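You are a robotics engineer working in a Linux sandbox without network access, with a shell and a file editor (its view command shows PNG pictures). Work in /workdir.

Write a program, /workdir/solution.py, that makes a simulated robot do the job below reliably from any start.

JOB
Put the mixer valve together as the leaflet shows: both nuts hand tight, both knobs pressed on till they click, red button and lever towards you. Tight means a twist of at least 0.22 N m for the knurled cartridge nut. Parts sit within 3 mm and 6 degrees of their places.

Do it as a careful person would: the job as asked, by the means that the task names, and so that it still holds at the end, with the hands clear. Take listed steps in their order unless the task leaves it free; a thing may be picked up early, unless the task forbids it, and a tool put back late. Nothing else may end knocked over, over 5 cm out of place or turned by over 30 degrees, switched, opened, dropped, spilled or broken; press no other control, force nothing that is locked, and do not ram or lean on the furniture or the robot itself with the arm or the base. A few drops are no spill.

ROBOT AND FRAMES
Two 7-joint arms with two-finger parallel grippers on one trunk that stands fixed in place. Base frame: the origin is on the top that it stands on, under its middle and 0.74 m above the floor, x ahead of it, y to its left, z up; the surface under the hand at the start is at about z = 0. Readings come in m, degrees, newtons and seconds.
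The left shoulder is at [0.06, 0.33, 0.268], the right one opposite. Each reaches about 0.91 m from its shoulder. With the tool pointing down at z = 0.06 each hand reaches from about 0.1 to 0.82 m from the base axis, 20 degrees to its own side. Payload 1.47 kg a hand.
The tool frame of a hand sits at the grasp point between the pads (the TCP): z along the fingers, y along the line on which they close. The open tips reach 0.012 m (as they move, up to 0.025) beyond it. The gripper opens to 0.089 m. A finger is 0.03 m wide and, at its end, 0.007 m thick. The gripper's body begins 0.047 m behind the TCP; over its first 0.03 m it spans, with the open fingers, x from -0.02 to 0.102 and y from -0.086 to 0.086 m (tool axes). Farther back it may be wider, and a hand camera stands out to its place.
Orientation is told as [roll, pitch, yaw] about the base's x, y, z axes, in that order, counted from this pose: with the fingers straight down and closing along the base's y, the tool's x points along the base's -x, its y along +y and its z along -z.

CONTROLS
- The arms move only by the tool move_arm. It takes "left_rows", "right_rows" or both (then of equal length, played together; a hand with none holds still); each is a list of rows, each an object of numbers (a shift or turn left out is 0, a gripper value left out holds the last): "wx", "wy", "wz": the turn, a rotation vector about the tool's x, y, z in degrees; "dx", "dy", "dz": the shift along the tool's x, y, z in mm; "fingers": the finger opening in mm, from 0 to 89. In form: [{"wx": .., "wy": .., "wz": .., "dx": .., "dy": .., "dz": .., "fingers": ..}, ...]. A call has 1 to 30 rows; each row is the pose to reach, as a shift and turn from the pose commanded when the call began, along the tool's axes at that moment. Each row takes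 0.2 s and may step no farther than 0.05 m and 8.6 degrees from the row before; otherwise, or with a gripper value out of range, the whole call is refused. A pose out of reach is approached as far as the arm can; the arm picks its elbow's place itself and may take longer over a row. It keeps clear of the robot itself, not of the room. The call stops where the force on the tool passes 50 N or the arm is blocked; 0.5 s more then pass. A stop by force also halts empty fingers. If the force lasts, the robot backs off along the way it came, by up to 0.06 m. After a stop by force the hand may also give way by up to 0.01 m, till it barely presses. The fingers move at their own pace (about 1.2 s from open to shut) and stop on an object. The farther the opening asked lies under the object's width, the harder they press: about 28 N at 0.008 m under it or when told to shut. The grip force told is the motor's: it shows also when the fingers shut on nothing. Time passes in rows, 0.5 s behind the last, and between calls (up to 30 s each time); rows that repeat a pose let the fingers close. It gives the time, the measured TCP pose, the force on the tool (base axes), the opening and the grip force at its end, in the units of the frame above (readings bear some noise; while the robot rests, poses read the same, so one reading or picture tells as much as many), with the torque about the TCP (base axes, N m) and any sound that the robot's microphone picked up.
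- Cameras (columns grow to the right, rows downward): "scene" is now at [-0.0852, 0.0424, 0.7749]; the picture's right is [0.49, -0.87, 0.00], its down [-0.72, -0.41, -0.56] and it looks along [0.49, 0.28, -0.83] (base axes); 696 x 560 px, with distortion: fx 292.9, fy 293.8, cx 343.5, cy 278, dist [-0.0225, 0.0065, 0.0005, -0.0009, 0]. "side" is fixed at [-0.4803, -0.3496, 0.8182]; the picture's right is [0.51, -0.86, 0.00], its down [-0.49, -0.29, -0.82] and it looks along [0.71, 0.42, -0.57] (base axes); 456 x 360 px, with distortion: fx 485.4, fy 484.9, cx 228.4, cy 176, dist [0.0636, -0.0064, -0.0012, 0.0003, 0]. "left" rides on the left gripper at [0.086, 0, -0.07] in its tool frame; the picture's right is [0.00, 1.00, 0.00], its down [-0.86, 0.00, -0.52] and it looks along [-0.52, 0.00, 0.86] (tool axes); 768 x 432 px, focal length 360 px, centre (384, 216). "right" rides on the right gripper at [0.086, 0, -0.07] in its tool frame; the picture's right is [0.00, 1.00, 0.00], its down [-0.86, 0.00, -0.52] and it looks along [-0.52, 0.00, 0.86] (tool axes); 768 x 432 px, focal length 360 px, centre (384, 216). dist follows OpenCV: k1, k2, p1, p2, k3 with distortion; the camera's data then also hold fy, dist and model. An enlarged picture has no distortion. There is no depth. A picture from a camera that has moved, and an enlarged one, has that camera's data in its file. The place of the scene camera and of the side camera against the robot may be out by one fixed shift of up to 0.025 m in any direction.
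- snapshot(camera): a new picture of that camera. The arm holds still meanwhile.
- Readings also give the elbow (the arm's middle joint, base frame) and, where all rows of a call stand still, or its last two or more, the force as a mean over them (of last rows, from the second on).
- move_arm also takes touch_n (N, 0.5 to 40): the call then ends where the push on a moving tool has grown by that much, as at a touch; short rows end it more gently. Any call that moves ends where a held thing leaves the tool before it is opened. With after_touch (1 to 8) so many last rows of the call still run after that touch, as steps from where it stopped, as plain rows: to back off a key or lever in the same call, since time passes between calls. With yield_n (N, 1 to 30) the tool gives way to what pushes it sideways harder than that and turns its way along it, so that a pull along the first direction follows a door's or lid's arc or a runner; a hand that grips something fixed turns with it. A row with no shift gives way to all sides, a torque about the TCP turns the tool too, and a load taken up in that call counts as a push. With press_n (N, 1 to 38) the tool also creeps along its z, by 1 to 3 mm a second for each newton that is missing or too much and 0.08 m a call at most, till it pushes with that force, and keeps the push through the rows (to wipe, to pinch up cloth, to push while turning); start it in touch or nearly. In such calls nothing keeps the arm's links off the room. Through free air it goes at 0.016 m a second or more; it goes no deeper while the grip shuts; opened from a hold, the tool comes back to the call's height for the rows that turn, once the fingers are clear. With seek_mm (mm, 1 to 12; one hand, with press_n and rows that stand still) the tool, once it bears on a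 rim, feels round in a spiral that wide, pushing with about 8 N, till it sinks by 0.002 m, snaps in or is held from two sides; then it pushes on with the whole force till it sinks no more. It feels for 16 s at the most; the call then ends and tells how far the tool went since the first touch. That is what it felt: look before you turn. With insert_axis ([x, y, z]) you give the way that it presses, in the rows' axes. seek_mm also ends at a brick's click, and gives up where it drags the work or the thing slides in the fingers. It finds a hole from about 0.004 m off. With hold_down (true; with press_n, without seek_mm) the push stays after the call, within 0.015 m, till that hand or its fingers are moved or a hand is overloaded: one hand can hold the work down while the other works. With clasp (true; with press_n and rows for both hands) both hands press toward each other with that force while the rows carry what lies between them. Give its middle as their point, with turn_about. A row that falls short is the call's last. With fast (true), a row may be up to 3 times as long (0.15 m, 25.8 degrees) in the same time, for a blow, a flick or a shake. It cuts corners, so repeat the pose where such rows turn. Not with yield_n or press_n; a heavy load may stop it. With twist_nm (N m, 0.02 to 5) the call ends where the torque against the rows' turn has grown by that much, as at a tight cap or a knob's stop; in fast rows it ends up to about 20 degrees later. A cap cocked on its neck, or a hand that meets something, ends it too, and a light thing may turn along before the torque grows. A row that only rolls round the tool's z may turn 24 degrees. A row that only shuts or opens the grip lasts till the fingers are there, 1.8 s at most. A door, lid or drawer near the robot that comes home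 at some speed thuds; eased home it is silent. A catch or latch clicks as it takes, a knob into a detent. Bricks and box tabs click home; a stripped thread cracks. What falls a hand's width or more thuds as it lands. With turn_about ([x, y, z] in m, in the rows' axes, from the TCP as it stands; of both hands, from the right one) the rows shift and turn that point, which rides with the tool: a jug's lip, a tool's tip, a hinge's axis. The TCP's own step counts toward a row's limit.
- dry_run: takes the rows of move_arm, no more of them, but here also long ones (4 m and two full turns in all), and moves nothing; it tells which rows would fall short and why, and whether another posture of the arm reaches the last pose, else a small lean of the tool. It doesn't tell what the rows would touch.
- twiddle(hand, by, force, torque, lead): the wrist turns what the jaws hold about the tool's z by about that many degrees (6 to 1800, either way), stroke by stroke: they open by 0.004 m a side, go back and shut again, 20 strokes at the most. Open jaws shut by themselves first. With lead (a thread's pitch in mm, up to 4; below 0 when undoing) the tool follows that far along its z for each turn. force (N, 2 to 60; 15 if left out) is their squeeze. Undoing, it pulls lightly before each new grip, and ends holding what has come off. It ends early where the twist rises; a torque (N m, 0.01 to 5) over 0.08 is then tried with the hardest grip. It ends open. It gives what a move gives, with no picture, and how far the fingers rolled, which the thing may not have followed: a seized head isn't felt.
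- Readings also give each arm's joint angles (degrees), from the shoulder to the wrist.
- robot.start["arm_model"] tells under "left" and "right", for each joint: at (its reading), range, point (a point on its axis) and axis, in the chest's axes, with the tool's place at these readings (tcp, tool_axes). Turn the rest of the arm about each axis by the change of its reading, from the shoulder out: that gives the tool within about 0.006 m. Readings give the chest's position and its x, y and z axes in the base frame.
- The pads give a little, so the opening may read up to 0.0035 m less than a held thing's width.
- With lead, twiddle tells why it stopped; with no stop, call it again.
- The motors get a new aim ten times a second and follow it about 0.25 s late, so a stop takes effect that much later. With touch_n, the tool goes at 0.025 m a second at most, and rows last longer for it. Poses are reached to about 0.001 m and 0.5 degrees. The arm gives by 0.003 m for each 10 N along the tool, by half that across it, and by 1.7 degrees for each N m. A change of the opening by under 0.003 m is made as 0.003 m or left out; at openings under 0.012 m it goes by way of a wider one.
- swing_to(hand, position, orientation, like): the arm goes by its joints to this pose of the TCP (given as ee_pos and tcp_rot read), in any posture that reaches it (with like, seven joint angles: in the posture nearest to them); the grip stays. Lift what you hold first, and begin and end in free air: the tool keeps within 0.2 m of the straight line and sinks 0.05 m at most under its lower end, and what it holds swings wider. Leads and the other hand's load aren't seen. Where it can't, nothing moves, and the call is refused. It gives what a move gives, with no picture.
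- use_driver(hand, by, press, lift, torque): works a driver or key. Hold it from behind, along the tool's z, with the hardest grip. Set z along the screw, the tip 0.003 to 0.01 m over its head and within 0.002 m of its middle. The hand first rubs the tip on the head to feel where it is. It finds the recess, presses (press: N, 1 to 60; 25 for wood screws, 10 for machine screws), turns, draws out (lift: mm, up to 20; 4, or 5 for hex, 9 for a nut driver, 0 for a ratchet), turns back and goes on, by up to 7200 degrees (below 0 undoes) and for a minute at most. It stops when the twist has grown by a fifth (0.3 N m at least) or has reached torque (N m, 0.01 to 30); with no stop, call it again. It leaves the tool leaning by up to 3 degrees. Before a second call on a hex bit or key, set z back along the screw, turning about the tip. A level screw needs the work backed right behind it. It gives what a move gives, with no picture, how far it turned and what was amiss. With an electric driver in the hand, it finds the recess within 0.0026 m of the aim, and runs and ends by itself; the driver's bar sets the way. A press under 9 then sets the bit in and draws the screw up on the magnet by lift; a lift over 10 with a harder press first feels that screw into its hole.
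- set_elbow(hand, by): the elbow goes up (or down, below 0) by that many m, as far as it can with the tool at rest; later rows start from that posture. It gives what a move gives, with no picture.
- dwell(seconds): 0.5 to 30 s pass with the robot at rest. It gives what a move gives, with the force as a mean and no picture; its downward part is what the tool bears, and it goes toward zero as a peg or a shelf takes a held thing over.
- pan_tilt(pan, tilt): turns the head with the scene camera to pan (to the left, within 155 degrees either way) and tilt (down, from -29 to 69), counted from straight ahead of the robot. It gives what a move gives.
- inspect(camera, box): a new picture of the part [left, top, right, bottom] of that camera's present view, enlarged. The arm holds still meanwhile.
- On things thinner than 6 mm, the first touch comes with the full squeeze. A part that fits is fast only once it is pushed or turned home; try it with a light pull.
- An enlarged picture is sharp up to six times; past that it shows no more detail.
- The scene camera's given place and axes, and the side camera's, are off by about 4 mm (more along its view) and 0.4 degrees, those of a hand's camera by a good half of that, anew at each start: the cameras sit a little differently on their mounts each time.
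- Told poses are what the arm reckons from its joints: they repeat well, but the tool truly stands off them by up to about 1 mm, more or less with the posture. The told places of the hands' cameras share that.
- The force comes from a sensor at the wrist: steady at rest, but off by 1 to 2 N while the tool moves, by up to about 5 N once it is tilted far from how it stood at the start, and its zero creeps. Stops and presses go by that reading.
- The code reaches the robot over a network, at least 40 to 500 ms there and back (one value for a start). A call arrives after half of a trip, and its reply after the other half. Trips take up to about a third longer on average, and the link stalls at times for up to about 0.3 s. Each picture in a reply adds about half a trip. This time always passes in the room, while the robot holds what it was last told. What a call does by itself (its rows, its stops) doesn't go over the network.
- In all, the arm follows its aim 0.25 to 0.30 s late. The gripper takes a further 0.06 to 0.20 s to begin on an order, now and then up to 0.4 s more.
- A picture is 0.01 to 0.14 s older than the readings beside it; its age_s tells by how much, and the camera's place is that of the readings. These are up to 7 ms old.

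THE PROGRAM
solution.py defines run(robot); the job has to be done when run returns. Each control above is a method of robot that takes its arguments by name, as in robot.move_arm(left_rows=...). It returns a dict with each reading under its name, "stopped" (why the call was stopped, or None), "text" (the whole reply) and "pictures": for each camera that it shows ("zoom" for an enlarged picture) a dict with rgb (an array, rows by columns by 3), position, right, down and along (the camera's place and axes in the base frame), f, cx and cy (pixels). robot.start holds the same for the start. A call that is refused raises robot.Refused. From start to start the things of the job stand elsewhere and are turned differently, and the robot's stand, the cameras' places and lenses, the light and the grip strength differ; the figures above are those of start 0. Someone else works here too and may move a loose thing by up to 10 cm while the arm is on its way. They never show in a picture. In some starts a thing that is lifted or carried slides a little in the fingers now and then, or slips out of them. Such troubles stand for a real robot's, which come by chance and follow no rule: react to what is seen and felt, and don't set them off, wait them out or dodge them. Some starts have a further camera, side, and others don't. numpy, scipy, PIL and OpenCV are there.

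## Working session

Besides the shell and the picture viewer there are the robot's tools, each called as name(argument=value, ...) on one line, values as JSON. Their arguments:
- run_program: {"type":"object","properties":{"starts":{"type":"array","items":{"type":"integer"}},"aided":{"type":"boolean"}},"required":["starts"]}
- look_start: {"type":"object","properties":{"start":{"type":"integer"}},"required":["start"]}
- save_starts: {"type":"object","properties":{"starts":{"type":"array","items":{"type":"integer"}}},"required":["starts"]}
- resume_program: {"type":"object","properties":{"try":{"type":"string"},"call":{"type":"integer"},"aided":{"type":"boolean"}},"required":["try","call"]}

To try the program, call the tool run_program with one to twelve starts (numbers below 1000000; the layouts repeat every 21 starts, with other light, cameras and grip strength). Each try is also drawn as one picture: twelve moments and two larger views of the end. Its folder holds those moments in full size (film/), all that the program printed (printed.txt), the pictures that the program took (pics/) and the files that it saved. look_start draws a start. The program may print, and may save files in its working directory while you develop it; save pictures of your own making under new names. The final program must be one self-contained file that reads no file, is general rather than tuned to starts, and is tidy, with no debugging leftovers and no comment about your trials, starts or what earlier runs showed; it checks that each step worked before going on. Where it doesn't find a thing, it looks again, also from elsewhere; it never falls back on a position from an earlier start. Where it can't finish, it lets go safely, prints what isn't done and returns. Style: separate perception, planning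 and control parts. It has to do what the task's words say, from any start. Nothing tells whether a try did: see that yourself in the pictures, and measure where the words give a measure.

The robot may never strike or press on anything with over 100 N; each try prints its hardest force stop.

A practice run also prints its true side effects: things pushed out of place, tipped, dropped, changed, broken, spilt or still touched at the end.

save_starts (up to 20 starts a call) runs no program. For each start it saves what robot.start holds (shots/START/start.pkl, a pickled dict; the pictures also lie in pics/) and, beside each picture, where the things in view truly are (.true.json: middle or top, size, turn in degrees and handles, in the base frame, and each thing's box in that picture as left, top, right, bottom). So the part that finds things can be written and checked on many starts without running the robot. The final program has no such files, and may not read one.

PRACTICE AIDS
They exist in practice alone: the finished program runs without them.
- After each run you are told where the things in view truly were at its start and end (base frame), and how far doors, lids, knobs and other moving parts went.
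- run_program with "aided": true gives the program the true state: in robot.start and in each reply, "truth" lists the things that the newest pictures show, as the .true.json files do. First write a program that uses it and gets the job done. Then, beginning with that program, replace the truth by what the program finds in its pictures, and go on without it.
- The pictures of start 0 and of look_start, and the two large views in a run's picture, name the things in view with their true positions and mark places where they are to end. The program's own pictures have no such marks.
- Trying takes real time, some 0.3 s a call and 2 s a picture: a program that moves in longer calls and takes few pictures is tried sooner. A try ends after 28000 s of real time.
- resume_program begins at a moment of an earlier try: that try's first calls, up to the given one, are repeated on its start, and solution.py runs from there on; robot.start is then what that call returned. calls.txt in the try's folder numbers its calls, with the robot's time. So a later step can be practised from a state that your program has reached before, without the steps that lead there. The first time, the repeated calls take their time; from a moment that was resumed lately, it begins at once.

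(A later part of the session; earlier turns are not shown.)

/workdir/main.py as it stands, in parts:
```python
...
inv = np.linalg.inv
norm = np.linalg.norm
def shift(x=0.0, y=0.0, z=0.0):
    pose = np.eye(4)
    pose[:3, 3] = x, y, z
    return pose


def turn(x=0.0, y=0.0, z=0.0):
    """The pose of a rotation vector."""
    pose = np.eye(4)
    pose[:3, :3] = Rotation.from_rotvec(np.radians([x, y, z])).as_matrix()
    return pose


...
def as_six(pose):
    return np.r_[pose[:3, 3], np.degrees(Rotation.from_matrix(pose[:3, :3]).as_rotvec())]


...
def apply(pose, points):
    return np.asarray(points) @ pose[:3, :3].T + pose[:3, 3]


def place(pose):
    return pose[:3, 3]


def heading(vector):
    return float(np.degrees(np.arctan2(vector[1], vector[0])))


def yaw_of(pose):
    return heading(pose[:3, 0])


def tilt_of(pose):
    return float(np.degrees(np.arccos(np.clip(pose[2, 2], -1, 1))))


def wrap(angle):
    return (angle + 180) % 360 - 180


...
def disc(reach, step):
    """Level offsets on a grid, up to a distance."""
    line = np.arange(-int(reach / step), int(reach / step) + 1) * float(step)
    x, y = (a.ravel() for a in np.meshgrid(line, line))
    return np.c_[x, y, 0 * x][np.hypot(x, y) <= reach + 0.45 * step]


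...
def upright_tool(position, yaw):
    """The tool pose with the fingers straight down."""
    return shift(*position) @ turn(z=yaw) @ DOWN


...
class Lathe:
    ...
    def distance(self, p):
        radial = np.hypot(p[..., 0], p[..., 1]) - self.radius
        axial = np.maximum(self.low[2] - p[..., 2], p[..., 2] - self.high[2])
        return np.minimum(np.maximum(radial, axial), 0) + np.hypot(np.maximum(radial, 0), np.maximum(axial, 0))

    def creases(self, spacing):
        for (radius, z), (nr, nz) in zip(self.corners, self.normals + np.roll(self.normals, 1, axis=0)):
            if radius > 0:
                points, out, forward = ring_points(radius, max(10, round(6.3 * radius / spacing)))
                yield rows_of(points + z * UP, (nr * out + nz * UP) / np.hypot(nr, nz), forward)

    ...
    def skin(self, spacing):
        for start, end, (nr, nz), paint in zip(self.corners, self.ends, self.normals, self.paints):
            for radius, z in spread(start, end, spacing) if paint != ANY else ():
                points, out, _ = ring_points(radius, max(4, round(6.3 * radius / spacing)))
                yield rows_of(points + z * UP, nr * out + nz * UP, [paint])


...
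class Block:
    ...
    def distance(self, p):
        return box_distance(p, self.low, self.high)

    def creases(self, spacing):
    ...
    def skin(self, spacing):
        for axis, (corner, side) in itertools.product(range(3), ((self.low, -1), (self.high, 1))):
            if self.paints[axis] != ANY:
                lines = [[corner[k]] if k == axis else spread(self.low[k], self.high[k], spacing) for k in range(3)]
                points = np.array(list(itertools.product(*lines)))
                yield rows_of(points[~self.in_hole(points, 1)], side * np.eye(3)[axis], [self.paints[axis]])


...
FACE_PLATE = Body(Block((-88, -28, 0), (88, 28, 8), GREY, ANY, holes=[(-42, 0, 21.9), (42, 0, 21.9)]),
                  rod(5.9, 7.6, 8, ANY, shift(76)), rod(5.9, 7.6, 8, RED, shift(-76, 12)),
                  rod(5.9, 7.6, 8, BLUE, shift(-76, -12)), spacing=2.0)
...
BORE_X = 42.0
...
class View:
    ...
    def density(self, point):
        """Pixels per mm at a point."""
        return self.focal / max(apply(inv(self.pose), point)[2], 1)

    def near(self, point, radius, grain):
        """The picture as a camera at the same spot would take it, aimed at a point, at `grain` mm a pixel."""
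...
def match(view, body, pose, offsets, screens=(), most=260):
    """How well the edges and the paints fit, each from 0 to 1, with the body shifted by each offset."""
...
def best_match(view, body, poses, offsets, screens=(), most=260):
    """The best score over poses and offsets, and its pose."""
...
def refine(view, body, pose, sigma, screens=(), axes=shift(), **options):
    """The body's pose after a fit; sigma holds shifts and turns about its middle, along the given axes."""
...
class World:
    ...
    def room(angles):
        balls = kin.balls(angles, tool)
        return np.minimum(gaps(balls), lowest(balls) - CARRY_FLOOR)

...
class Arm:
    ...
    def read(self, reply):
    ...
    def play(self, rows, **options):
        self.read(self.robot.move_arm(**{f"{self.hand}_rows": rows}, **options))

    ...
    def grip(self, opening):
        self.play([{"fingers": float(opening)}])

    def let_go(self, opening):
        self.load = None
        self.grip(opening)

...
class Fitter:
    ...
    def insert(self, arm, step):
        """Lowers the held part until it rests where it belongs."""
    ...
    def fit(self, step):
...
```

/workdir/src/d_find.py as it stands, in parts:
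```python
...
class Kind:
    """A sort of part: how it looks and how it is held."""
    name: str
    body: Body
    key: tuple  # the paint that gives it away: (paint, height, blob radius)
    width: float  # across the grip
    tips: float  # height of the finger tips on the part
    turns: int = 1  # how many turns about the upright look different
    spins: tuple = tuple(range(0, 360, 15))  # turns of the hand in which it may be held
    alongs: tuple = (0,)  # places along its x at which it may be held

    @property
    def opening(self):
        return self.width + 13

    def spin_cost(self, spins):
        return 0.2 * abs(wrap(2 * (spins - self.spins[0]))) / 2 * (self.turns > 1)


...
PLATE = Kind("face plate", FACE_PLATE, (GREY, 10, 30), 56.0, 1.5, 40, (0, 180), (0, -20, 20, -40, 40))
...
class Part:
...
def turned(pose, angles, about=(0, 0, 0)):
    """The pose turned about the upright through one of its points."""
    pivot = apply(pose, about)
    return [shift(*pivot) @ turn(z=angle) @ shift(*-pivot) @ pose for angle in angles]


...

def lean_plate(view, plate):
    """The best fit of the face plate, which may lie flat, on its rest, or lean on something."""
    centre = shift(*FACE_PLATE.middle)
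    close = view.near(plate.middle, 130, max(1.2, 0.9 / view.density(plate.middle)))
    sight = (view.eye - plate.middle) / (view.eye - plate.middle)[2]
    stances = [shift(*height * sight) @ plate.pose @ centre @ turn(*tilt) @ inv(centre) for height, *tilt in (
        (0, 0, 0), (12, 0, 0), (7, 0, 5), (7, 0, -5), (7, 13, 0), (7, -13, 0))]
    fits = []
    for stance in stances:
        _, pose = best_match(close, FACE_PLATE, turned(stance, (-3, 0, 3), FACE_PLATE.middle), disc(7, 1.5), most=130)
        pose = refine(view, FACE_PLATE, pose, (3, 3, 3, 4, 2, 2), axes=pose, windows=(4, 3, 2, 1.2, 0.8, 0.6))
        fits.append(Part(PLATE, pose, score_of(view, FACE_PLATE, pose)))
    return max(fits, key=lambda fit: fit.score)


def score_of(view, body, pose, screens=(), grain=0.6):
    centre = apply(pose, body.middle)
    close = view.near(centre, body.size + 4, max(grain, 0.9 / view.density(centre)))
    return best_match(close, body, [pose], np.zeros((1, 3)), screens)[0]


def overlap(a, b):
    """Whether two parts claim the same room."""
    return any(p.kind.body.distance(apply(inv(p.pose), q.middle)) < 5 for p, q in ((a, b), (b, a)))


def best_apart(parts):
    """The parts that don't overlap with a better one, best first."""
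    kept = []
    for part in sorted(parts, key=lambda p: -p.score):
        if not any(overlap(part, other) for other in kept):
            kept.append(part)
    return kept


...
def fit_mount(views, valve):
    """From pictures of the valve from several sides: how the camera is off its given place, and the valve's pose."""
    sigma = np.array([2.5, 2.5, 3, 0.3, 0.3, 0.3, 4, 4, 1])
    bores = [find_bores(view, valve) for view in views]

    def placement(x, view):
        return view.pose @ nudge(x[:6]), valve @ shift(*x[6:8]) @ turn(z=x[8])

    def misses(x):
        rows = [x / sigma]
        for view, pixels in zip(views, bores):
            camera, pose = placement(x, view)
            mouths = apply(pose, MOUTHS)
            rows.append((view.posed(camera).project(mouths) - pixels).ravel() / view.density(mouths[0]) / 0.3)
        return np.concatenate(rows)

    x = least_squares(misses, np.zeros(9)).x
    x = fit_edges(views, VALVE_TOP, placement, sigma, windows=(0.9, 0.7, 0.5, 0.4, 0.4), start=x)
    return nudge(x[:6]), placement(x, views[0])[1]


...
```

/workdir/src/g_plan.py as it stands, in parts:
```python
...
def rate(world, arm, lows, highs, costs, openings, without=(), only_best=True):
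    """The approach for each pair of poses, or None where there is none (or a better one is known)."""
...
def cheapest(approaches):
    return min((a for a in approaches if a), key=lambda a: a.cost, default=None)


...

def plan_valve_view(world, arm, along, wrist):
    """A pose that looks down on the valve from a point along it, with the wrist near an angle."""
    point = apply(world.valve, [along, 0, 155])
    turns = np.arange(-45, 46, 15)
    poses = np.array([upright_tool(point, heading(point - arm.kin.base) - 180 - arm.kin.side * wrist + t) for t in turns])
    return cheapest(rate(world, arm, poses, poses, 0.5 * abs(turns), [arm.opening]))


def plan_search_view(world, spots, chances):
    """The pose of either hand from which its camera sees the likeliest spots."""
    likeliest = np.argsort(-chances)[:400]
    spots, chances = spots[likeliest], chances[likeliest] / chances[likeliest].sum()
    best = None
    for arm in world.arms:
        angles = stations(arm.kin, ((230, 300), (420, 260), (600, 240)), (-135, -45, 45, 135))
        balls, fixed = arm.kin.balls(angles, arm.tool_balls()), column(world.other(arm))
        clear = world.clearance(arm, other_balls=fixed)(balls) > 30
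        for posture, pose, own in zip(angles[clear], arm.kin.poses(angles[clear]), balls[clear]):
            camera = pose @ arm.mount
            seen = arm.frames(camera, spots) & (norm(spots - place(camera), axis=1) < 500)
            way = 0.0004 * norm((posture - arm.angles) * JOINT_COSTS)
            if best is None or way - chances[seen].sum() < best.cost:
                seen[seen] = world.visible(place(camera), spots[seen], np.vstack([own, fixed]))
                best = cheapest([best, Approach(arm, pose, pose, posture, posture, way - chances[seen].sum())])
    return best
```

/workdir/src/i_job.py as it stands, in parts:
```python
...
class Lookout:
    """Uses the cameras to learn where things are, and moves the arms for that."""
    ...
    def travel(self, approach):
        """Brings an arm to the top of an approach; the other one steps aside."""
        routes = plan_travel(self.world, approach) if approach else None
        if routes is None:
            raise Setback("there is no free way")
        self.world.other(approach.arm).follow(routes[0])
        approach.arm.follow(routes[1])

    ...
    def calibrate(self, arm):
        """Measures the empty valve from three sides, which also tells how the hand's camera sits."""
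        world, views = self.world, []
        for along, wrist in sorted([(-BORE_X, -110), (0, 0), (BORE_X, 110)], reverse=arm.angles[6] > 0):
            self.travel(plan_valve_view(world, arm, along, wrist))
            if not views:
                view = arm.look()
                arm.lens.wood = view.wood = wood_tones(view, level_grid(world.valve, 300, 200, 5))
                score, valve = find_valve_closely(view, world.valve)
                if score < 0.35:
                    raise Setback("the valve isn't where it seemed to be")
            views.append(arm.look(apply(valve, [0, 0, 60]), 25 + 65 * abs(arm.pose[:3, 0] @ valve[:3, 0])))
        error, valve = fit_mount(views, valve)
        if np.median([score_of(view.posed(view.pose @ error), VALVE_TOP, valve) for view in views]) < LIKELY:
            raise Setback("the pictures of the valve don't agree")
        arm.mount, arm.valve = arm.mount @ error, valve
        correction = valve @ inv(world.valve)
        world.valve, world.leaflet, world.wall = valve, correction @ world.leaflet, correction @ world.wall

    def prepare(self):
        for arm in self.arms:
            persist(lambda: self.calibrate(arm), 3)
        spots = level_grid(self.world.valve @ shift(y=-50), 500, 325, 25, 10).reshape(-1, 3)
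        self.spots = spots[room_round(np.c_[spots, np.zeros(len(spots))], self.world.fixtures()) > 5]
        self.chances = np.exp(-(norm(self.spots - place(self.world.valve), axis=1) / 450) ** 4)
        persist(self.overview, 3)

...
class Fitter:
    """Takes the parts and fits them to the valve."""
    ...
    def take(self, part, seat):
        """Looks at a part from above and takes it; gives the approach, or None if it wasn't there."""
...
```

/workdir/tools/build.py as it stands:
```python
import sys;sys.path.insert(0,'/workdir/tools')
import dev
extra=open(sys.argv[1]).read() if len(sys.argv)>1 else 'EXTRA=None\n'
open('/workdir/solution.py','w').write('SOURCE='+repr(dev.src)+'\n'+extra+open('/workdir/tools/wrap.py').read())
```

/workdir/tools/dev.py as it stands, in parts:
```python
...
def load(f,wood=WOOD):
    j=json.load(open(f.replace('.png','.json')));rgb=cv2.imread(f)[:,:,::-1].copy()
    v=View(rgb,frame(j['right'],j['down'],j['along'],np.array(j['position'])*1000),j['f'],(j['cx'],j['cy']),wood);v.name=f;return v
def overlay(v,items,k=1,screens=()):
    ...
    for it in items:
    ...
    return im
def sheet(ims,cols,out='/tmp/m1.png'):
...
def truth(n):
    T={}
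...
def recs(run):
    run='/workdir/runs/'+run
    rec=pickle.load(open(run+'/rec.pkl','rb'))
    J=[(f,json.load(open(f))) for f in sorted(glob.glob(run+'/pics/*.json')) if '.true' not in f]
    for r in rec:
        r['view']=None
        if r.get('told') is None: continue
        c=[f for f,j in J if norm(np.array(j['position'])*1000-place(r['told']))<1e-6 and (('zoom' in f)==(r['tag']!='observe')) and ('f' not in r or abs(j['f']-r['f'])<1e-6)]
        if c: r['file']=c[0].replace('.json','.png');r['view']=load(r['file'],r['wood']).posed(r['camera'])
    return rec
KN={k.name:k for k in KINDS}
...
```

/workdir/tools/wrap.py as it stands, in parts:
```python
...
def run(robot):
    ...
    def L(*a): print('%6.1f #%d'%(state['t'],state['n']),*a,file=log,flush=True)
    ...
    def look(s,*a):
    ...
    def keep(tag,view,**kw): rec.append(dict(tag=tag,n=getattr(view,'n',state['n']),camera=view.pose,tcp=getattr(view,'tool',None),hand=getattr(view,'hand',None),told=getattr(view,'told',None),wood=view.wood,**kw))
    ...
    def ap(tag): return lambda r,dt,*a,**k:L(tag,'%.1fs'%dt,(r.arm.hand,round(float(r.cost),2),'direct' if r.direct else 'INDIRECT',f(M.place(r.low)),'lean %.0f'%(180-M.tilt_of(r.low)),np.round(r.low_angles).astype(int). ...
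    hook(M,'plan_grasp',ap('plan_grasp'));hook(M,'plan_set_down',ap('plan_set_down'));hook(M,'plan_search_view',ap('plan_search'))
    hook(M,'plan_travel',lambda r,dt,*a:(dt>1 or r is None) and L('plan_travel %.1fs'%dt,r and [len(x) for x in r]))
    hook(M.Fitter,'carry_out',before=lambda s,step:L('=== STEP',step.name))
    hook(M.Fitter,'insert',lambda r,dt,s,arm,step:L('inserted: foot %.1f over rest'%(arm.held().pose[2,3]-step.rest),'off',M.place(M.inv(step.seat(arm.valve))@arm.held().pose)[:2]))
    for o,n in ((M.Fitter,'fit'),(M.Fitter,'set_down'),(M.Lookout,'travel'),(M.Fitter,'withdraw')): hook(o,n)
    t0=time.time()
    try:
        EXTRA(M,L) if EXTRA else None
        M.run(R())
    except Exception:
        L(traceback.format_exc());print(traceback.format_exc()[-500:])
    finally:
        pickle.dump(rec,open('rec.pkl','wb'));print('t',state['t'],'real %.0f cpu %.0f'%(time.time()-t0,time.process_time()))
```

```bash
cd /workdir; python3 - <<'E'
import sys;sys.path.insert(0,'/workdir/tools')
from dev import *
for n in range(20):
    for t in truth(n):
        if 'plate' in t['name']: print(n,t)
E
cat runs/015_start2/printed.txt | cut -c1-400
```

```text
0 {'name': 'chrome face plate', 'centre': [0.355, 0.444, 0.005], 'size': [0.176, 0.056, 0.009], 'yaw': -26.0, 'tilt': 0, 'foot_top_z': [0.0, 0.009], 'box': [268, 0, 373, 142]}
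1 {'name': 'chrome face plate', 'centre': [0.205, -0.367, 0.005], 'size': [0.176, 0.056, 0.009], 'yaw': -151.0, 'tilt': 0, 'foot_top_z': [0.0, 0.009]}
2 {'name': 'chrome face plate', 'centre': [0.224, 0.328, 0.005], 'size': [0.176, 0.056, 0.009], 'yaw': -57.0, 'tilt': 0, 'foot_top_z': [0.0, 0.009]}
3 {'name': 'chrome face plate', 'centre': [0.155, 0.221, 0.005], 'size': [0.176, 0.056, 0.009], 'yaw': 70.0, 'tilt': 0, 'foot_top_z': [0.0, 0.009]}
4 {'name': 'chrome face plate', 'centre': [0.234, 0.232, 0.011], 'size': [0.176, 0.056, 0.009], 'yaw': -91.0, 'tilt': 4, 'foot_top_z': [0.0, 0.022]}
5 {'name': 'chrome face plate', 'centre': [0.24, 0.29, 0.005], 'size': [0.176, 0.056, 0.009], 'yaw': -41.0, 'tilt': 0, 'foot_top_z': [0.0, 0.009]}
6 {'name': 'chrome face plate', 'centre': [0.243, 0.314, 0.005], 'size': [0.176, 0.056, 0.009], 'yaw': 50.0, 'tilt': 0, 'foot_top_z': [0.0, 0.009], 'box': [381, 0, 422, 23]}
7 {'name': 'chrome face plate', 'centre': [0.314, 0.393, 0.005], 'size': [0.176, 0.056, 0.009], 'yaw': -38.0, 'tilt': 0, 'foot_top_z': [0.0, 0.009], 'box': [198, 0, 317, 130]}
8 {'name': 'chrome face plate', 'centre': [0.269, 0.352, 0.005], 'size': [0.176, 0.056, 0.009], 'yaw': 17.0, 'tilt': 0, 'foot_top_z': [0.0, 0.009], 'box': [262, 0, 325, 25]}
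9 {'name': 'chrome face plate', 'centre': [0.312, 0.312, 0.011], 'size': [0.176, 0.056, 0.009], 'yaw': -157.0, 'tilt': 13, 'foot_top_z': [0.0, 0.022], 'box': [116, 0, 237, 115]}
10 {'name': 'chrome face plate', 'centre': [0.29, 0.33, 0.012], 'size': [0.176, 0.056, 0.009], 'yaw': -56.0, 'tilt': 5, 'foot_top_z': [0.0, 0.024], 'box': [202, 0, 379, 104]}
11 {'name': 'chrome face plate', 'centre': [0.255, 0.17, 0.017], 'size': [0.176, 0.056, 0.009], 'yaw': -90.0, 'tilt': 0, 'foot_top_z': [0.012, 0.021]}
12 {'name': 'chrome face plate', 'centre': [0.24, 0.222, 0.012], 'size': [0.176, 0.056, 0.009], 'yaw': -45.0, 'tilt': 9, 'foot_top_z': [0.0, 0.025], 'box': [0, 0, 31, 42]}
13 {'name': 'chrome face plate', 'centre': [0.29, 0.446, 0.005], 'size': [0.176, 0.056, 0.009], 'yaw': -162.0, 'tilt': 0, 'foot_top_z': [0.0, 0.009], 'box': [274, 0, 366, 121]}
14 {'name': 'chrome face plate', 'centre': [0.205, 0.174, 0.011], 'size': [0.176, 0.056, 0.009], 'yaw': -71.0, 'tilt': 14, 'foot_top_z': [0.0, 0.022]}
15 {'name': 'chrome face plate', 'centre': [0.212, 0.34, 0.013], 'size': [0.176, 0.056, 0.009], 'yaw': 138.0, 'tilt': 0, 'foot_top_z': [0.009, 0.018], 'box': [150, 0, 213, 34]}
16 {'name': 'chrome face plate', 'centre': [0.372, 0.35, 0.005], 'size': [0.176, 0.056, 0.009], 'yaw': 162.0, 'tilt': 0, 'foot_top_z': [0.0, 0.009], 'box': [359, 0, 459, 147]}
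17 {'name': 'chrome face plate', 'centre': [0.173, 0.197, 0.012], 'size': [0.176, 0.056, 0.009], 'yaw': 53.0, 'tilt': 17, 'foot_top_z': [0.0, 0.025]}
18 {'name': 'chrome face plate', 'centre': [0.388, 0.339, 0.005], 'size': [0.176, 0.056, 0.009], 'yaw': -23.0, 'tilt': 0, 'foot_top_z': [0.0, 0.009], 'box': [356, 46, 463, 202]}
19 {'name': 'chrome face plate', 'centre': [0.204, 0.068, 0.005], 'size': [0.176, 0.056, 0.009], 'yaw': 116.0, 'tilt': 0, 'foot_top_z': [0.0, 0.009]}
382 fit Slipped(array([365.1, 335.1, 123.7]))
474 fit GiveUp("I can't find the sleeve")
Stopped: I can't find the sleeve. Not done: sleeve on the cold side, face plate, temperature knob, lever knob.
t 474.2 real 959 cpu 38
```

```bash
cd /workdir; python3 - <<'E'
p='src/d_find.py';s=open(p).read()
a=s.index('def lean_plate');b=s.index('def score_of')
s=s[:a]+'''def lean_plate(view, plate):
    """The best fit of the face plate, which may lie flat, on its rest, or lean on something."""
    close = view.near(plate.middle, 130, max(1.2, 0.9 / view.density(plate.middle)))
    sight = (view.eye - plate.middle) / (view.eye - plate.middle)[2]
    fits = []
    for height, *tilt in ((4, 0, 0), (15, 0, 0), (11, 0, 5), (11, 0, -5), (11, 13, 0), (11, -13, 0)):
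        middle = plate.middle + (height - plate.middle[2]) * sight
        stance = shift(*middle) @ turn(z=yaw_of(plate.pose)) @ turn(*tilt) @ shift(*-FACE_PLATE.middle)
        _, pose = best_match(close, FACE_PLATE, turned(stance, (-3, 0, 3), FACE_PLATE.middle), disc(7, 1.5), most=130)
        sigma = (3, 3, 3, 4, 2, 2) if any(tilt) else (3, 3, 1 + 2 * (height > 4), 0, 0, 2)
        pose = refine(view, FACE_PLATE, pose, sigma, axes=pose, windows=(4, 3, 2, 1.2, 0.8, 0.6))
        fits.append(Part(PLATE, pose, score_of(view, FACE_PLATE, pose) - 0.025 * any(tilt)))
    return max(fits, key=lambda fit: fit.score)


'''+s[b:]
open(p,'w').write(s)
E
cat > /tmp/p1.py <<'E'
import sys;sys.path.insert(0,'/workdir/tools')
from dev import *
for n in range(1,13):
    T=[t for t in truth(n) if 'plate' in t['name']][0];c=np.array(T['centre'])*1000
    print(n,'truth',c,T['yaw'],T['tilt'])
    seen=[]
    for r in recs('015_start%d'%n):
        if not r['view']: continue
        if r['tag']=='refind' and r['kind']=='face plate':
            f=lean_plate(r['view'],Part(PLATE,r['start']));print('   R %.2f'%f.score,(f.middle-c).round(1),'y%.1f t%.1f'%(yaw_of(f.pose),tilt_of(f.pose)),'old t%.1f %.2f'%(tilt_of(r['pose']),r['score']))
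        if r['tag']=='observe':
            for k,p,s in r['parts']:
                if k=='face plate' and s not in seen:
                    seen.append(s)
                    if len(seen)==1: continue
                    f=lean_plate(r['view'],Part(PLATE,p));print('   O %.2f'%f.score,(f.middle-c).round(1),'y%.1f t%.1f'%(yaw_of(f.pose),tilt_of(f.pose)),'old t%.1f %.2f'%(tilt_of(p),s))
E
python3 /tmp/p1.py
```

```text
1 truth [ 205. -367.    5.] -151.0 0
   O 0.72 [-0.1 -0.5  1.6] y-150.3 t7.7 old t7.5 0.75
   R 0.73 [-0.1 -0.6  1.5] y-150.3 t7.6 old t9.6 0.74
   O 0.87 [ 0.3 -0.6 -1.1] y-150.4 t0.0 old t0.4 0.87
   R 0.87 [ 0.2 -0.4 -1.5] y-150.3 t0.0 old t0.2 0.87
   O 0.75 [-0.4 -0.3 -1.2] y-150.3 t0.0 old t8.6 0.77
   R 0.76 [-0.2 -0.4 -1. ] y-150.4 t0.0 old t5.1 0.76
   O 0.65 [-1.  -0.7  0.8] y-150.3 t3.7 old t3.8 0.68
   R 0.66 [-1.  -0.5  0.4] y-150.3 t3.7 old t2.9 0.66
   O 0.67 [-0.2 -0.2 -1.4] y-150.2 t0.0 old t0.9 0.68
   R 0.66 [-0.9 -0.8  0.7] y-150.3 t11.1 old t11.2 0.69
   O 0.90 [-0.2 -0.4 -0.1] y-150.6 t0.0 old t2.9 0.89
   R 0.88 [-0.3  0.   0.6] y-150.5 t6.4 old t3.1 0.90
   O 0.90 [-0.4 -0.  -0.2] y-150.5 t0.0 old t0.7 0.90
   R 0.92 [-0.7  0.1 -0.5] y-150.6 t0.0 old t0.4 0.92
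   O 0.71 [-0.   0.2  0.6] y-150.3 t8.3 old t8.5 0.75
   R 0.73 [-0.4  0.1 -1.5] y-150.4 t0.7 old t7.6 0.74
   O 0.76 [ 0.1 -0.1 -1.4] y-150.4 t0.0 old t0.9 0.78
   R 0.78 [ 0.1 -0.3 -1.8] y-150.4 t0.8 old t0.8 0.81
   O 0.90 [-0.6 -0.2  1.4] y-150.2 t1.5 old t1.4 0.93
   R 0.92 [-0.4 -0.2  1.6] y-150.2 t1.6 old t1.5 0.94
   O 0.68 [ 0.2  0.3 -1.9] y-150.3 t0.0 old t0.8 0.66
   R 0.66 [-1.9 -0.6  0.7] y-150.3 t9.3 old t9.3 0.67
   O 0.77 [ 0.4  0.1 -1.5] y-150.5 t0.0 old t0.2 0.78
   R 0.80 [ 0.6  0.3 -1.8] y-150.6 t0.0 old t0.8 0.80
   O 0.86 [-0.2  0.3  0.2] y-150.4 t6.3 old t6.3 0.88
   R 0.86 [-1.3  0.3  0.2] y-150.5 t6.9 old t7.3 0.86
   O 0.76 [-0.1 -0.6 -0.6] y-150.5 t1.8 old t0.8 0.76
   R 0.77 [ 0.4  0.1 -2. ] y-150.6 t0.0 old t1.5 0.79
2 truth [224. 328.   5.] -57.0 0
   O 0.60 [-0.7 -2.1  1.1] y-56.1 t0.0 old t3.2 0.61
   O 0.72 [ 3.  -2.1  1.2] y-54.4 t1.8 old t1.4 0.75
   O 0.78 [ 0.3 -0.1 -0.3] y-57.0 t0.0 old t0.3 0.79
   O 0.70 [ 0.  -0.1 -0.8] y-56.9 t0.0 old t0.3 0.70
   O 0.55 [ 0.5 -0.3  0.1] y-56.7 t0.9 old t1.0 0.57
   O 0.56 [-1.9 -1.3  1.1] y-56.3 t0.0 old t1.7 0.56
   O 0.91 [-3.2 -0.8 -2.5] y-56.2 t0.0 old t1.0 0.91
3 truth [155. 221.   5.] 70.0 0
   O 0.91 [-1.   0.9 -2.9] y70.2 t7.2 old t7.2 0.94
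   O 0.84 [ 0.8 -0.2  1.8] y70.4 t4.4 old t4.3 0.87
   R 0.86 [-0.  -0.6  1.1] y70.5 t3.8 old t3.0 0.87
4 truth [234. 232.  11.] -91.0 4
5 truth [240. 290.   5.] -41.0 0
6 truth [243. 314.   5.] 50.0 0
7 truth [314. 393.   5.] -38.0 0
8 truth [269. 352.   5.] 17.0 0
9 truth [312. 312.  11.] -157.0 13
   O 0.82 [ 1.1 -0.7 -0.8] y-157.4 t13.7 old t13.7 0.84
   O 0.44 [ 0.3 -0.1 -0.4] y-157.5 t13.4 old t13.4 0.47
10 truth [290. 330.  12.] -56.0 5
11 truth [255. 170.  17.] -90.0 0
   O 0.52 [ -2.8 -17.3 -12.8] y-90.8 t0.0 old t1.8 0.52
   O 0.48 [-0.   0.6  0.3] y-89.4 t0.0 old t1.1 0.49
   R 0.48 [-0.   0.5  0.2] y-89.4 t0.0 old t1.1 0.49
   O 0.73 [-2.7  1.1 -0.6] y-89.3 t0.0 old t3.9 0.77
   O 0.93 [-0.2  0.3 -0.3] y-89.5 t0.0 old t0.5 0.93
   R 0.92 [-0.2  0.3 -0.5] y-89.6 t0.0 old t0.8 0.92
12 truth [240. 222.  12.] -45.0 9
   O 0.79 [ 0.  -0.2  0.5] y-45.3 t8.7 old t8.7 0.82
   O 0.78 [ 0.5 -0.3  0.2] y-45.3 t9.2 old t9.2 0.81
   O 0.79 [ 0.4 -0.4  0. ] y-45.4 t8.5 old t8.5 0.82
   O 0.91 [ 0.4 -0.1 -0.6] y-45.2 t9.1 old t9.1 0.93
   R 0.92 [ 0.3  0.1 -0.5] y-45.2 t9.0 old t8.9 0.94
```

```bash
cd /workdir; cat > /tmp/p2.py <<'E'
import sys;sys.path.insert(0,'/workdir/tools')
from dev import *
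ims=[]
R=[r for r in recs('015_start1') if r['view'] and r['tag']=='refind' and r['kind']=='face plate']
for r in [R[0],R[4],R[1],R[5]]:
    v=r['view'];p=shift(204.9,-367.4,0)@turn(z=-150.4)
    p=refine(v,FACE_PLATE,p,(3,3,.5,0,0,2),axes=p,windows=(2,1.2,.8,.6))
    print(score_of(v,FACE_PLATE,p),as_six(p),v.focal)
    ims.append(overlay(v,[(FACE_PLATE,p)],1.2))
sheet(ims,2)
E
python3 /tmp/p2.py
```

```text
0.71466064453125 [ 204.91 -367.55    0.09   -0.     -0.   -150.31] 398.8
0.6576201319694519 [ 204.36 -367.51   -0.21   -0.     -0.   -150.25] 387.8
0.8746669292449951 [ 205.21 -367.34   -0.44   -0.     -0.   -150.35] 479.2
0.8627647757530212 [ 204.12 -367.43    0.16   -0.     -0.   -150.85] 450.8
```

View /tmp/m1.png

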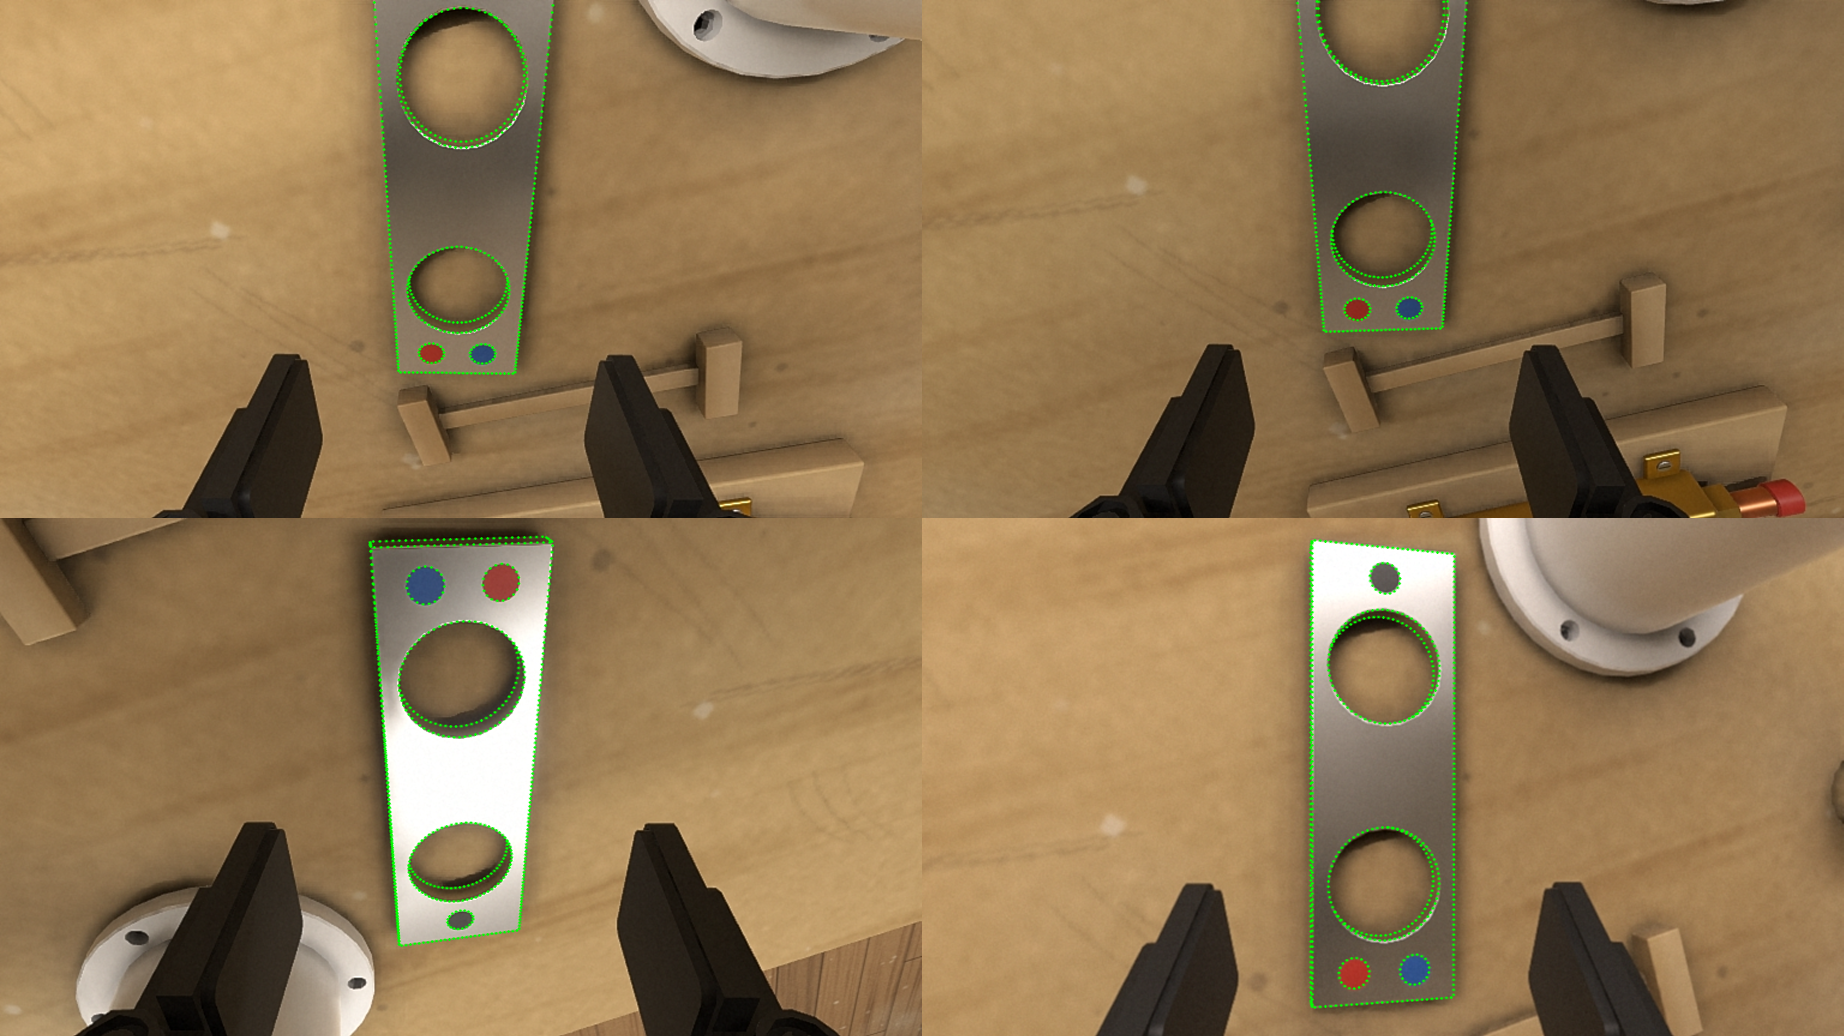

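```bash
cd /workdir; python3 - <<'E'
p='src/d_find.py';s=open(p).read()
s=s.replace('''        fits.append(Part(PLATE, pose, score_of(view, FACE_PLATE, pose) - 0.025 * any(tilt)))
''','''        fit = Part(PLATE, pose, score_of(view, FACE_PLATE, pose))
        if any(tilt):
            fit.score -= 0.02 + 0.04 * (abs(fit.bottom) > 2.5) + 0.1 * (fit.middle[2] < 8)
        fits.append(fit)
''')
s=s.replace('''    @property
    def shape(self):''','''    @property
    def bottom(self):
        return apply(self.pose, self.kind.body.creases[:, :3])[:, 2].min()

    @property
    def shape(self):''')
open(p,'w').write(s)
E
python3 /tmp/p1.py | awk '{printf "%s%s", $0, (/truth/? "\n":" ;")} END{print ""}' | sed 's/old t[0-9.]* [0-9.]*//g; s/  */ /g' | cut -c1-1500
```

```text
1 truth [ 205. -367. 5.] -151.0 0
 O 0.71 [-0.2 -0.5 -0.8] y-150.3 t0.0 ; R 0.72 [-0.1 -0.5 -0.9] y-150.3 t0.0 ; O 0.87 [ 0.3 -0.6 -1.1] y-150.4 t0.0 ; R 0.87 [ 0.2 -0.4 -1.5] y-150.3 t0.0 ; O 0.75 [-0.4 -0.3 -1.2] y-150.3 t0.0 ; R 0.76 [-0.2 -0.4 -1. ] y-150.4 t0.0 ; O 0.65 [-0.7 -0.7 -0.7] y-150.3 t0.0 ; R 0.65 [-0.7 -0.5 -1.2] y-150.3 t0.0 ; O 0.67 [-0.2 -0.2 -1.4] y-150.2 t0.0 ; R 0.66 [-0.6 -0.5 -1.3] y-150.3 t0.0 ; O 0.90 [-0.2 -0.4 -0.1] y-150.6 t0.0 ; R 0.87 [-0.8 -0.5 -0.7] y-150.9 t0.0 ; O 0.90 [-0.4 -0. -0.2] y-150.5 t0.0 ; R 0.92 [-0.7 0.1 -0.5] y-150.6 t0.0 ; O 0.71 [-0.1 0.2 -1.6] y-150.3 t0.0 ; R 0.73 [-0.5 0.1 -1.7] y-150.4 t0.0 ; O 0.76 [ 0.1 -0.1 -1.4] y-150.4 t0.0 ; R 0.77 [ 0.2 -0.2 -2.2] y-150.4 t0.0 ; O 0.90 [-0.7 -0.5 -0.6] y-150.4 t0.0 ; R 0.92 [-0.4 -0.4 -0.7] y-150.4 t0.0 ; O 0.68 [ 0.2 0.3 -1.9] y-150.3 t0.0 ; R 0.64 [-1.6 -0.3 -1.7] y-150.3 t0.0 ; O 0.77 [ 0.4 0.1 -1.5] y-150.5 t0.0 ; R 0.80 [ 0.6 0.3 -1.8] y-150.6 t0.0 ; O 0.82 [-0.6 0. -1.4] y-150.4 t0.0 ; R 0.81 [-1.5 0. -1.7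] y-150.5 t0.0 ; O 0.76 [ 0.2 -0.4 -1.3] y-150.5 t0.0 ; R 0.77 [ 0.4 0.1 -2. ] y-150.6 t0.0 ;2 truth [224. 328. 5.] -57.0 0
 O 0.60 [-0.7 -2.1 1.1] y-56.1 t0.0 ; O 0.71 [ 1.4 -3.5 -0.9] y-56.3 t0.0 ; O 0.78 [ 0.3 -0.1 -0.3] y-57.0 t0.0 ; O 0.70 [ 0. -0.1 -0.8] y-56.9 t0.0 ; O 0.54 [ 0.1 -0.3 -1. ] y-56.9 t0.0 ; O 0.56 [-1.9 -1.3 1.1] y-56.3 t0.0 ; O 0.91 [-3.2 -0.8 -2.5] y-56.2 t0.0 ;3 truth [155. 221. 5.] 70.0 0
 O 0.89 [-0.6 -0.3 -1.7] y71.1 t0.0 ; O 0.80 [ 0.3 -1.5 -1.3] y70.4 t0.0 ; R 0.81 [-0.2 -0.6 -0.5] y70.5 t0.0 ;4 truth [234. 232. 11.] -91.0 4
5 truth [240. 290. 5.] -41.0 0
6 truth [243. 314. 5.] 50.0 0
7 truth [314. 393. 5.] -38.0 0
8 truth [269. 352. 5.] 17.0 0
9 truth [312. 312. 11.] -157.0 13
 O 0.82 [ 1.1 -0.7 -0.8] y-157.4 t13.7 ; O 0.45 [ 0.3 -0.1 -0.4] y-157.5 t13.4 ;10 truth [290. 330. 12.] -56.0 5
11 truth [255. 170. 17.] -90.0 0
 O 0.52 [ -2.8 -17.3 -12.8] y-90.8 t0.0 ; O 0.48 [-0. 0.6 0.3] y-89.4 t0.0 ; R 0.48 [-0. 0.5 0.2] y-89.4 t0.0 ; O 0.73 [-2.7 1.1 -0.6] y-89.3 t0.0 ; O 0.93 [-0.2 0.3 -0.3] y-89.5 t0.0 ; R 0.92 [-0.2 0.3 -0.5] y-89.6 t0.0 ;12 truth [240. 222. 12.] -45.0 9
 O 0.79 [ 0. -0.2 0.5] y-45.3 t8.7 ; O 0.79 [ 0.5 -0.3 0.2] y-45.3 t9.2 ; O 0.80 [ 0.4 -0.4 0. ] y-45.4 t8.5 ; O 0.91 [ 0.4 -0.1 -0.6] y-45.2 t9.1 ; R 0.92 [ 0.3 0.1 -0.5] y-45.2 t9.0 ;
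```

```bash
cd /workdir; cat > /tmp/p3.py <<'E'
import sys;sys.path.insert(0,'/workdir/tools')
from dev import *
ims=[]
R=[r for r in recs('015_start11') if r['view'] and r['tag']=='refind' and r['kind']=='face plate']
R+=[r for r in recs('015_start12') if r['view'] and r['tag']=='refind' and r['kind']=='sleeve'][1:3]
for r in R:
    v=r['view'];b=KN[r['kind']].body
    print(match(v.near(apply(r['pose'],b.middle),100,.6),b,r['pose'],np.zeros((1,3))).T)
    ims.append(overlay(v,[],1))
sheet(ims,2)
E
python3 /tmp/p3.py
```

```text
[[0.72 0.33]]
[[0.84 0.99]]
[[0.02 0.29]]
[[0.36 0.79]]
```

View /tmp/m1.png

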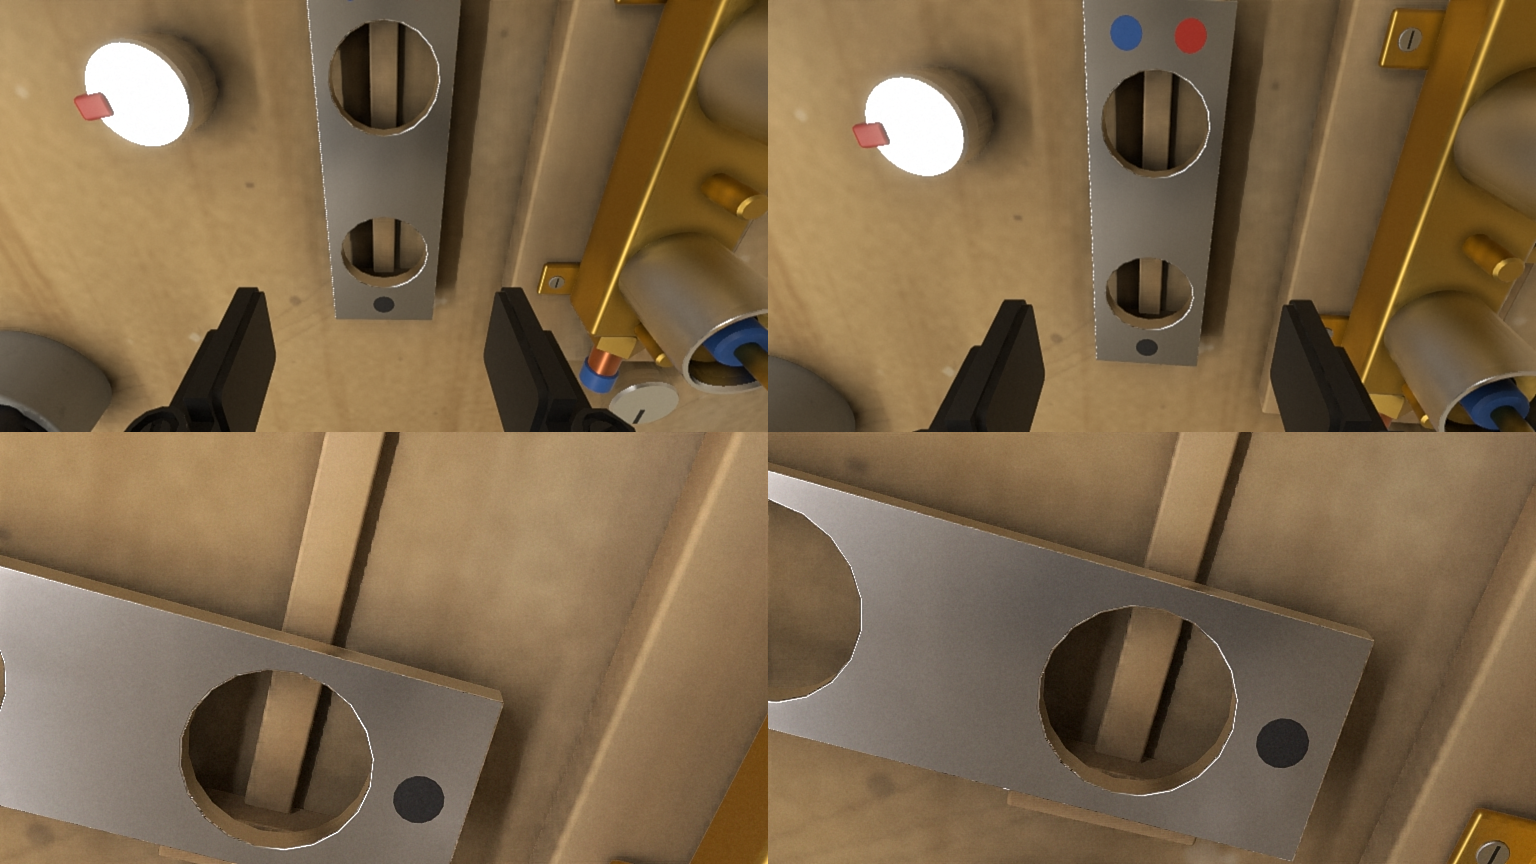

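```bash
cd /workdir; python3 - <<'E'
p='src/d_find.py';s=open(p).read()
a=s.index('def overlap');b=s.index('def best_apart')
s=s[:a]+'''def overlap(a, b):
    """Whether two parts claim the same room."""
    small, big = sorted((a, b), key=lambda part: part.kind.body.size)
    if norm(a.middle - b.middle) > a.kind.body.size + b.kind.body.size:
        return False
    if small.kind is PLATE:
        return norm(a.middle - b.middle) < 60
    points = np.vstack([big.kind.body.skin[:, :3], big.kind.body.creases[:, :3]])
    inside = small.kind.body.distance(apply(inv(small.pose) @ big.pose, points)) < -3
    return inside.sum() > 2 or big.kind is not PLATE and norm(a.middle - b.middle) < 20


'''+s[b:]
open(p,'w').write(s)
p='src/g_plan.py';s=open(p).read()
a=s.index('def plan_valve_view');b=s.index('def plan_search_view')
s=s[:a]+'''def plan_valve_view(world, arm, wrist):
    """A pose that looks down on the valve, with the wrist near an angle."""
    point = apply(world.valve, [0, 0, 155])
    turns = np.arange(-45, 46, 15)
    facing = heading(point - arm.kin.base) - 180 - arm.kin.side * wrist
    poses = np.array([upright_tool(point, facing + angle) @ shift(15) for angle in turns])
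    return cheapest(rate(world, arm, poses, poses, 0.5 * abs(turns), [arm.opening]))


'''+s[b:]
open(p,'w').write(s)
p='src/i_job.py';s=open(p).read()
s=s.replace('''        for along, wrist in sorted([(-BORE_X, -110), (0, 0), (BORE_X, 110)], reverse=arm.angles[6] > 0):
            self.travel(plan_valve_view(world, arm, along, wrist))''','''        for wrist in sorted([-110, 0, 110], reverse=arm.angles[6] > 0):
            self.travel(plan_valve_view(world, arm, wrist))''')
s=s.replace('25 + 65 * abs(arm.pose','52 + 38 * abs(arm.pose').replace('if score < 0.35:','if score < 0.28:')
open(p,'w').write(s)
p='src/d_find.py';s=open(p).read()
s=s.replace('sigma = np.array([2.5, 2.5, 3, 0.3, 0.3, 0.3, 4, 4, 1])','sigma = np.array([2.5, 2.5, 3, 0.15, 0.15, 0.15, 4, 4, 1])')
open(p,'w').write(s)
p='tools/wrap.py';s=open(p).read()
s=s.replace('EXTRA(M,L) if','EXTRA(M,L,state,keep) if')
open(p,'w').write(s)
E
cat > tools/x_drop.py <<'E'
def EXTRA(M,L,state,keep):
    import numpy as np
    NAMES={'white':M.WHITE,'blue':M.FLOW,'nut':M.NUTS,'ring':M.RING,'sleeve':M.SLEEVES,'plate':M.PLATE,'temperature':M.KNOB,'lever':M.LEVER}
    def run(robot):
        lk=M.Lookout(robot);lk.prepare();F=M.Fitter(lk);W=lk.world
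        rng=np.random.default_rng(int(abs(robot.start['left_ee_pos'][0])*1e5)+int(robot.start['pictures']['scene']['f']*10))
        order=[M.WHITE,M.NUTS,M.KNOB,M.SLEEVES,M.FLOW,M.LEVER,M.RING,M.PLATE]
        fallen=[]
        def view_from(p,h,tol):
            c=[]
            for arm in W.arms:
                poses=np.array([M.upright_tool([p[0],p[1],h],y)@M.shift(tol) for y in range(0,360,30)])
                c+=M.rate(W,arm,poses,poses,rng.uniform(0,10,len(poses)),[70])
            a=M.cheapest(c);lk.travel(a);return a.arm
        for kind in order:
            try:
                parts=[p for p in W.loose if p.kind is kind and all(M.norm(p.middle-f)>70 for f in fallen)]
                if not parts: continue
                ap=F.take(parts[0],None)
                if not ap: continue
                arm=ap.arm
                tgt=M.apply(W.valve,[rng.uniform(-220,220),rng.uniform(-190,70),0])
                foot=rng.uniform(70,150) if M.norm(tgt-M.place(W.valve))>170 else rng.uniform(110,150)
                tl=rng.uniform(0,25)*(rng.random()<.6)
                poses=np.array([M.shift(tgt[0],tgt[1],foot)@M.turn(z=y)@M.turn(x=tl*.5,y=tl)@M.inv(arm.load.pose) for y in range(0,360,30)])
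                lk.travel(M.cheapest(M.rate(W,arm,poses,poses,np.zeros(12),[70])))
                arm.load=None;v=rng.uniform(0,22);d=M.inv(arm.pose)[:3,:3]@(-W.valve[:3,1]*.7+W.valve[:3,0]*rng.uniform(-1,1))*v
                arm.play([dict(dx=d[0]*k,dy=d[1]*k,dz=d[2]*k,**({'fingers':min(89,kind.width+30)} if k>1 else {})) for k in range(1,6)])
                arm.grip(80);at=M.place(arm.pose)
                a2=view_from(at,250,30);v=a2.look();T=state.get('truth',[])
                T=T.get('things',T) if isinstance(T,dict) else T
                key=[k for k,x in NAMES.items() if x is kind][0]
                c=sorted([t for t in T if key in t['name']],key=lambda t:M.norm(np.array(t['centre'])*1000-at))
                info=dict(kind=kind.name,at=at,truth=T,valve=W.valve,leaflet=W.leaflet,wall=W.wall,angles=[x.angles for x in W.arms],openings=[x.opening for x in W.arms],parts=[(p.kind.name,p.pose,p.score) for p in W.loose],mounted=[])
                keep('far',v,f=v.focal,**info)
                L('DROP',kind.name,'foot %.0f tilt %.0f'%(foot,tl),c[:1],'dist',c and M.norm((np.array(c[0]['centre'])*1000-at)[:2]))
                if c:
                    p=np.array(c[0]['centre'])*1000;fallen.append(p)
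                    print(key,c[0]['tilt'],round(p[2]),round(M.norm((p-at)[:2])),end='; ')
                    a2=view_from(p,max(p[2],10)+115,0 if kind is not M.PLATE else 25);v=a2.look();T=state.get('truth',[]);T=T.get('things',T) if isinstance(T,dict) else T
                    info.update(truth=T,at=p,angles=[x.angles for x in W.arms],openings=[x.opening for x in W.arms])
                    keep('near',v,f=v.focal,**info)
                    v=a2.look(p,kind.body.size+12);keep('zoom',v,f=v.focal,**info)
                    W.loose.append(M.Part(M.SLEEVES if kind is M.PLATE else M.PLATE if 0 else kind,M.shift(p[0],p[1],max(p[2]-20,0)),0.01)) if 0 else None
                else: print(key,'unseen',end='; ')
            except (M.Setback,M.GiveUp) as e:
                L('skip',repr(e))
                for a in W.arms: a.let_go(80)
    M.run=run
E
sed -i "s/(('zoom' in f)==(r\['tag'\]!='observe'))/(('zoom' in f)==(r['tag'] not in('observe','far','near')))/" tools/dev.py; grep -n "zoom" tools/dev.py; python3 tools/build.py tools/x_drop.py
```

```text
37:        c=[f for f,j in J if norm(np.array(j['position'])*1000-place(r['told']))<1e-6 and (('zoom' in f)==(r['tag'] not in('observe','far','near'))) and ('f' not in r or abs(j['f']-r['f'])<1e-6)]
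```

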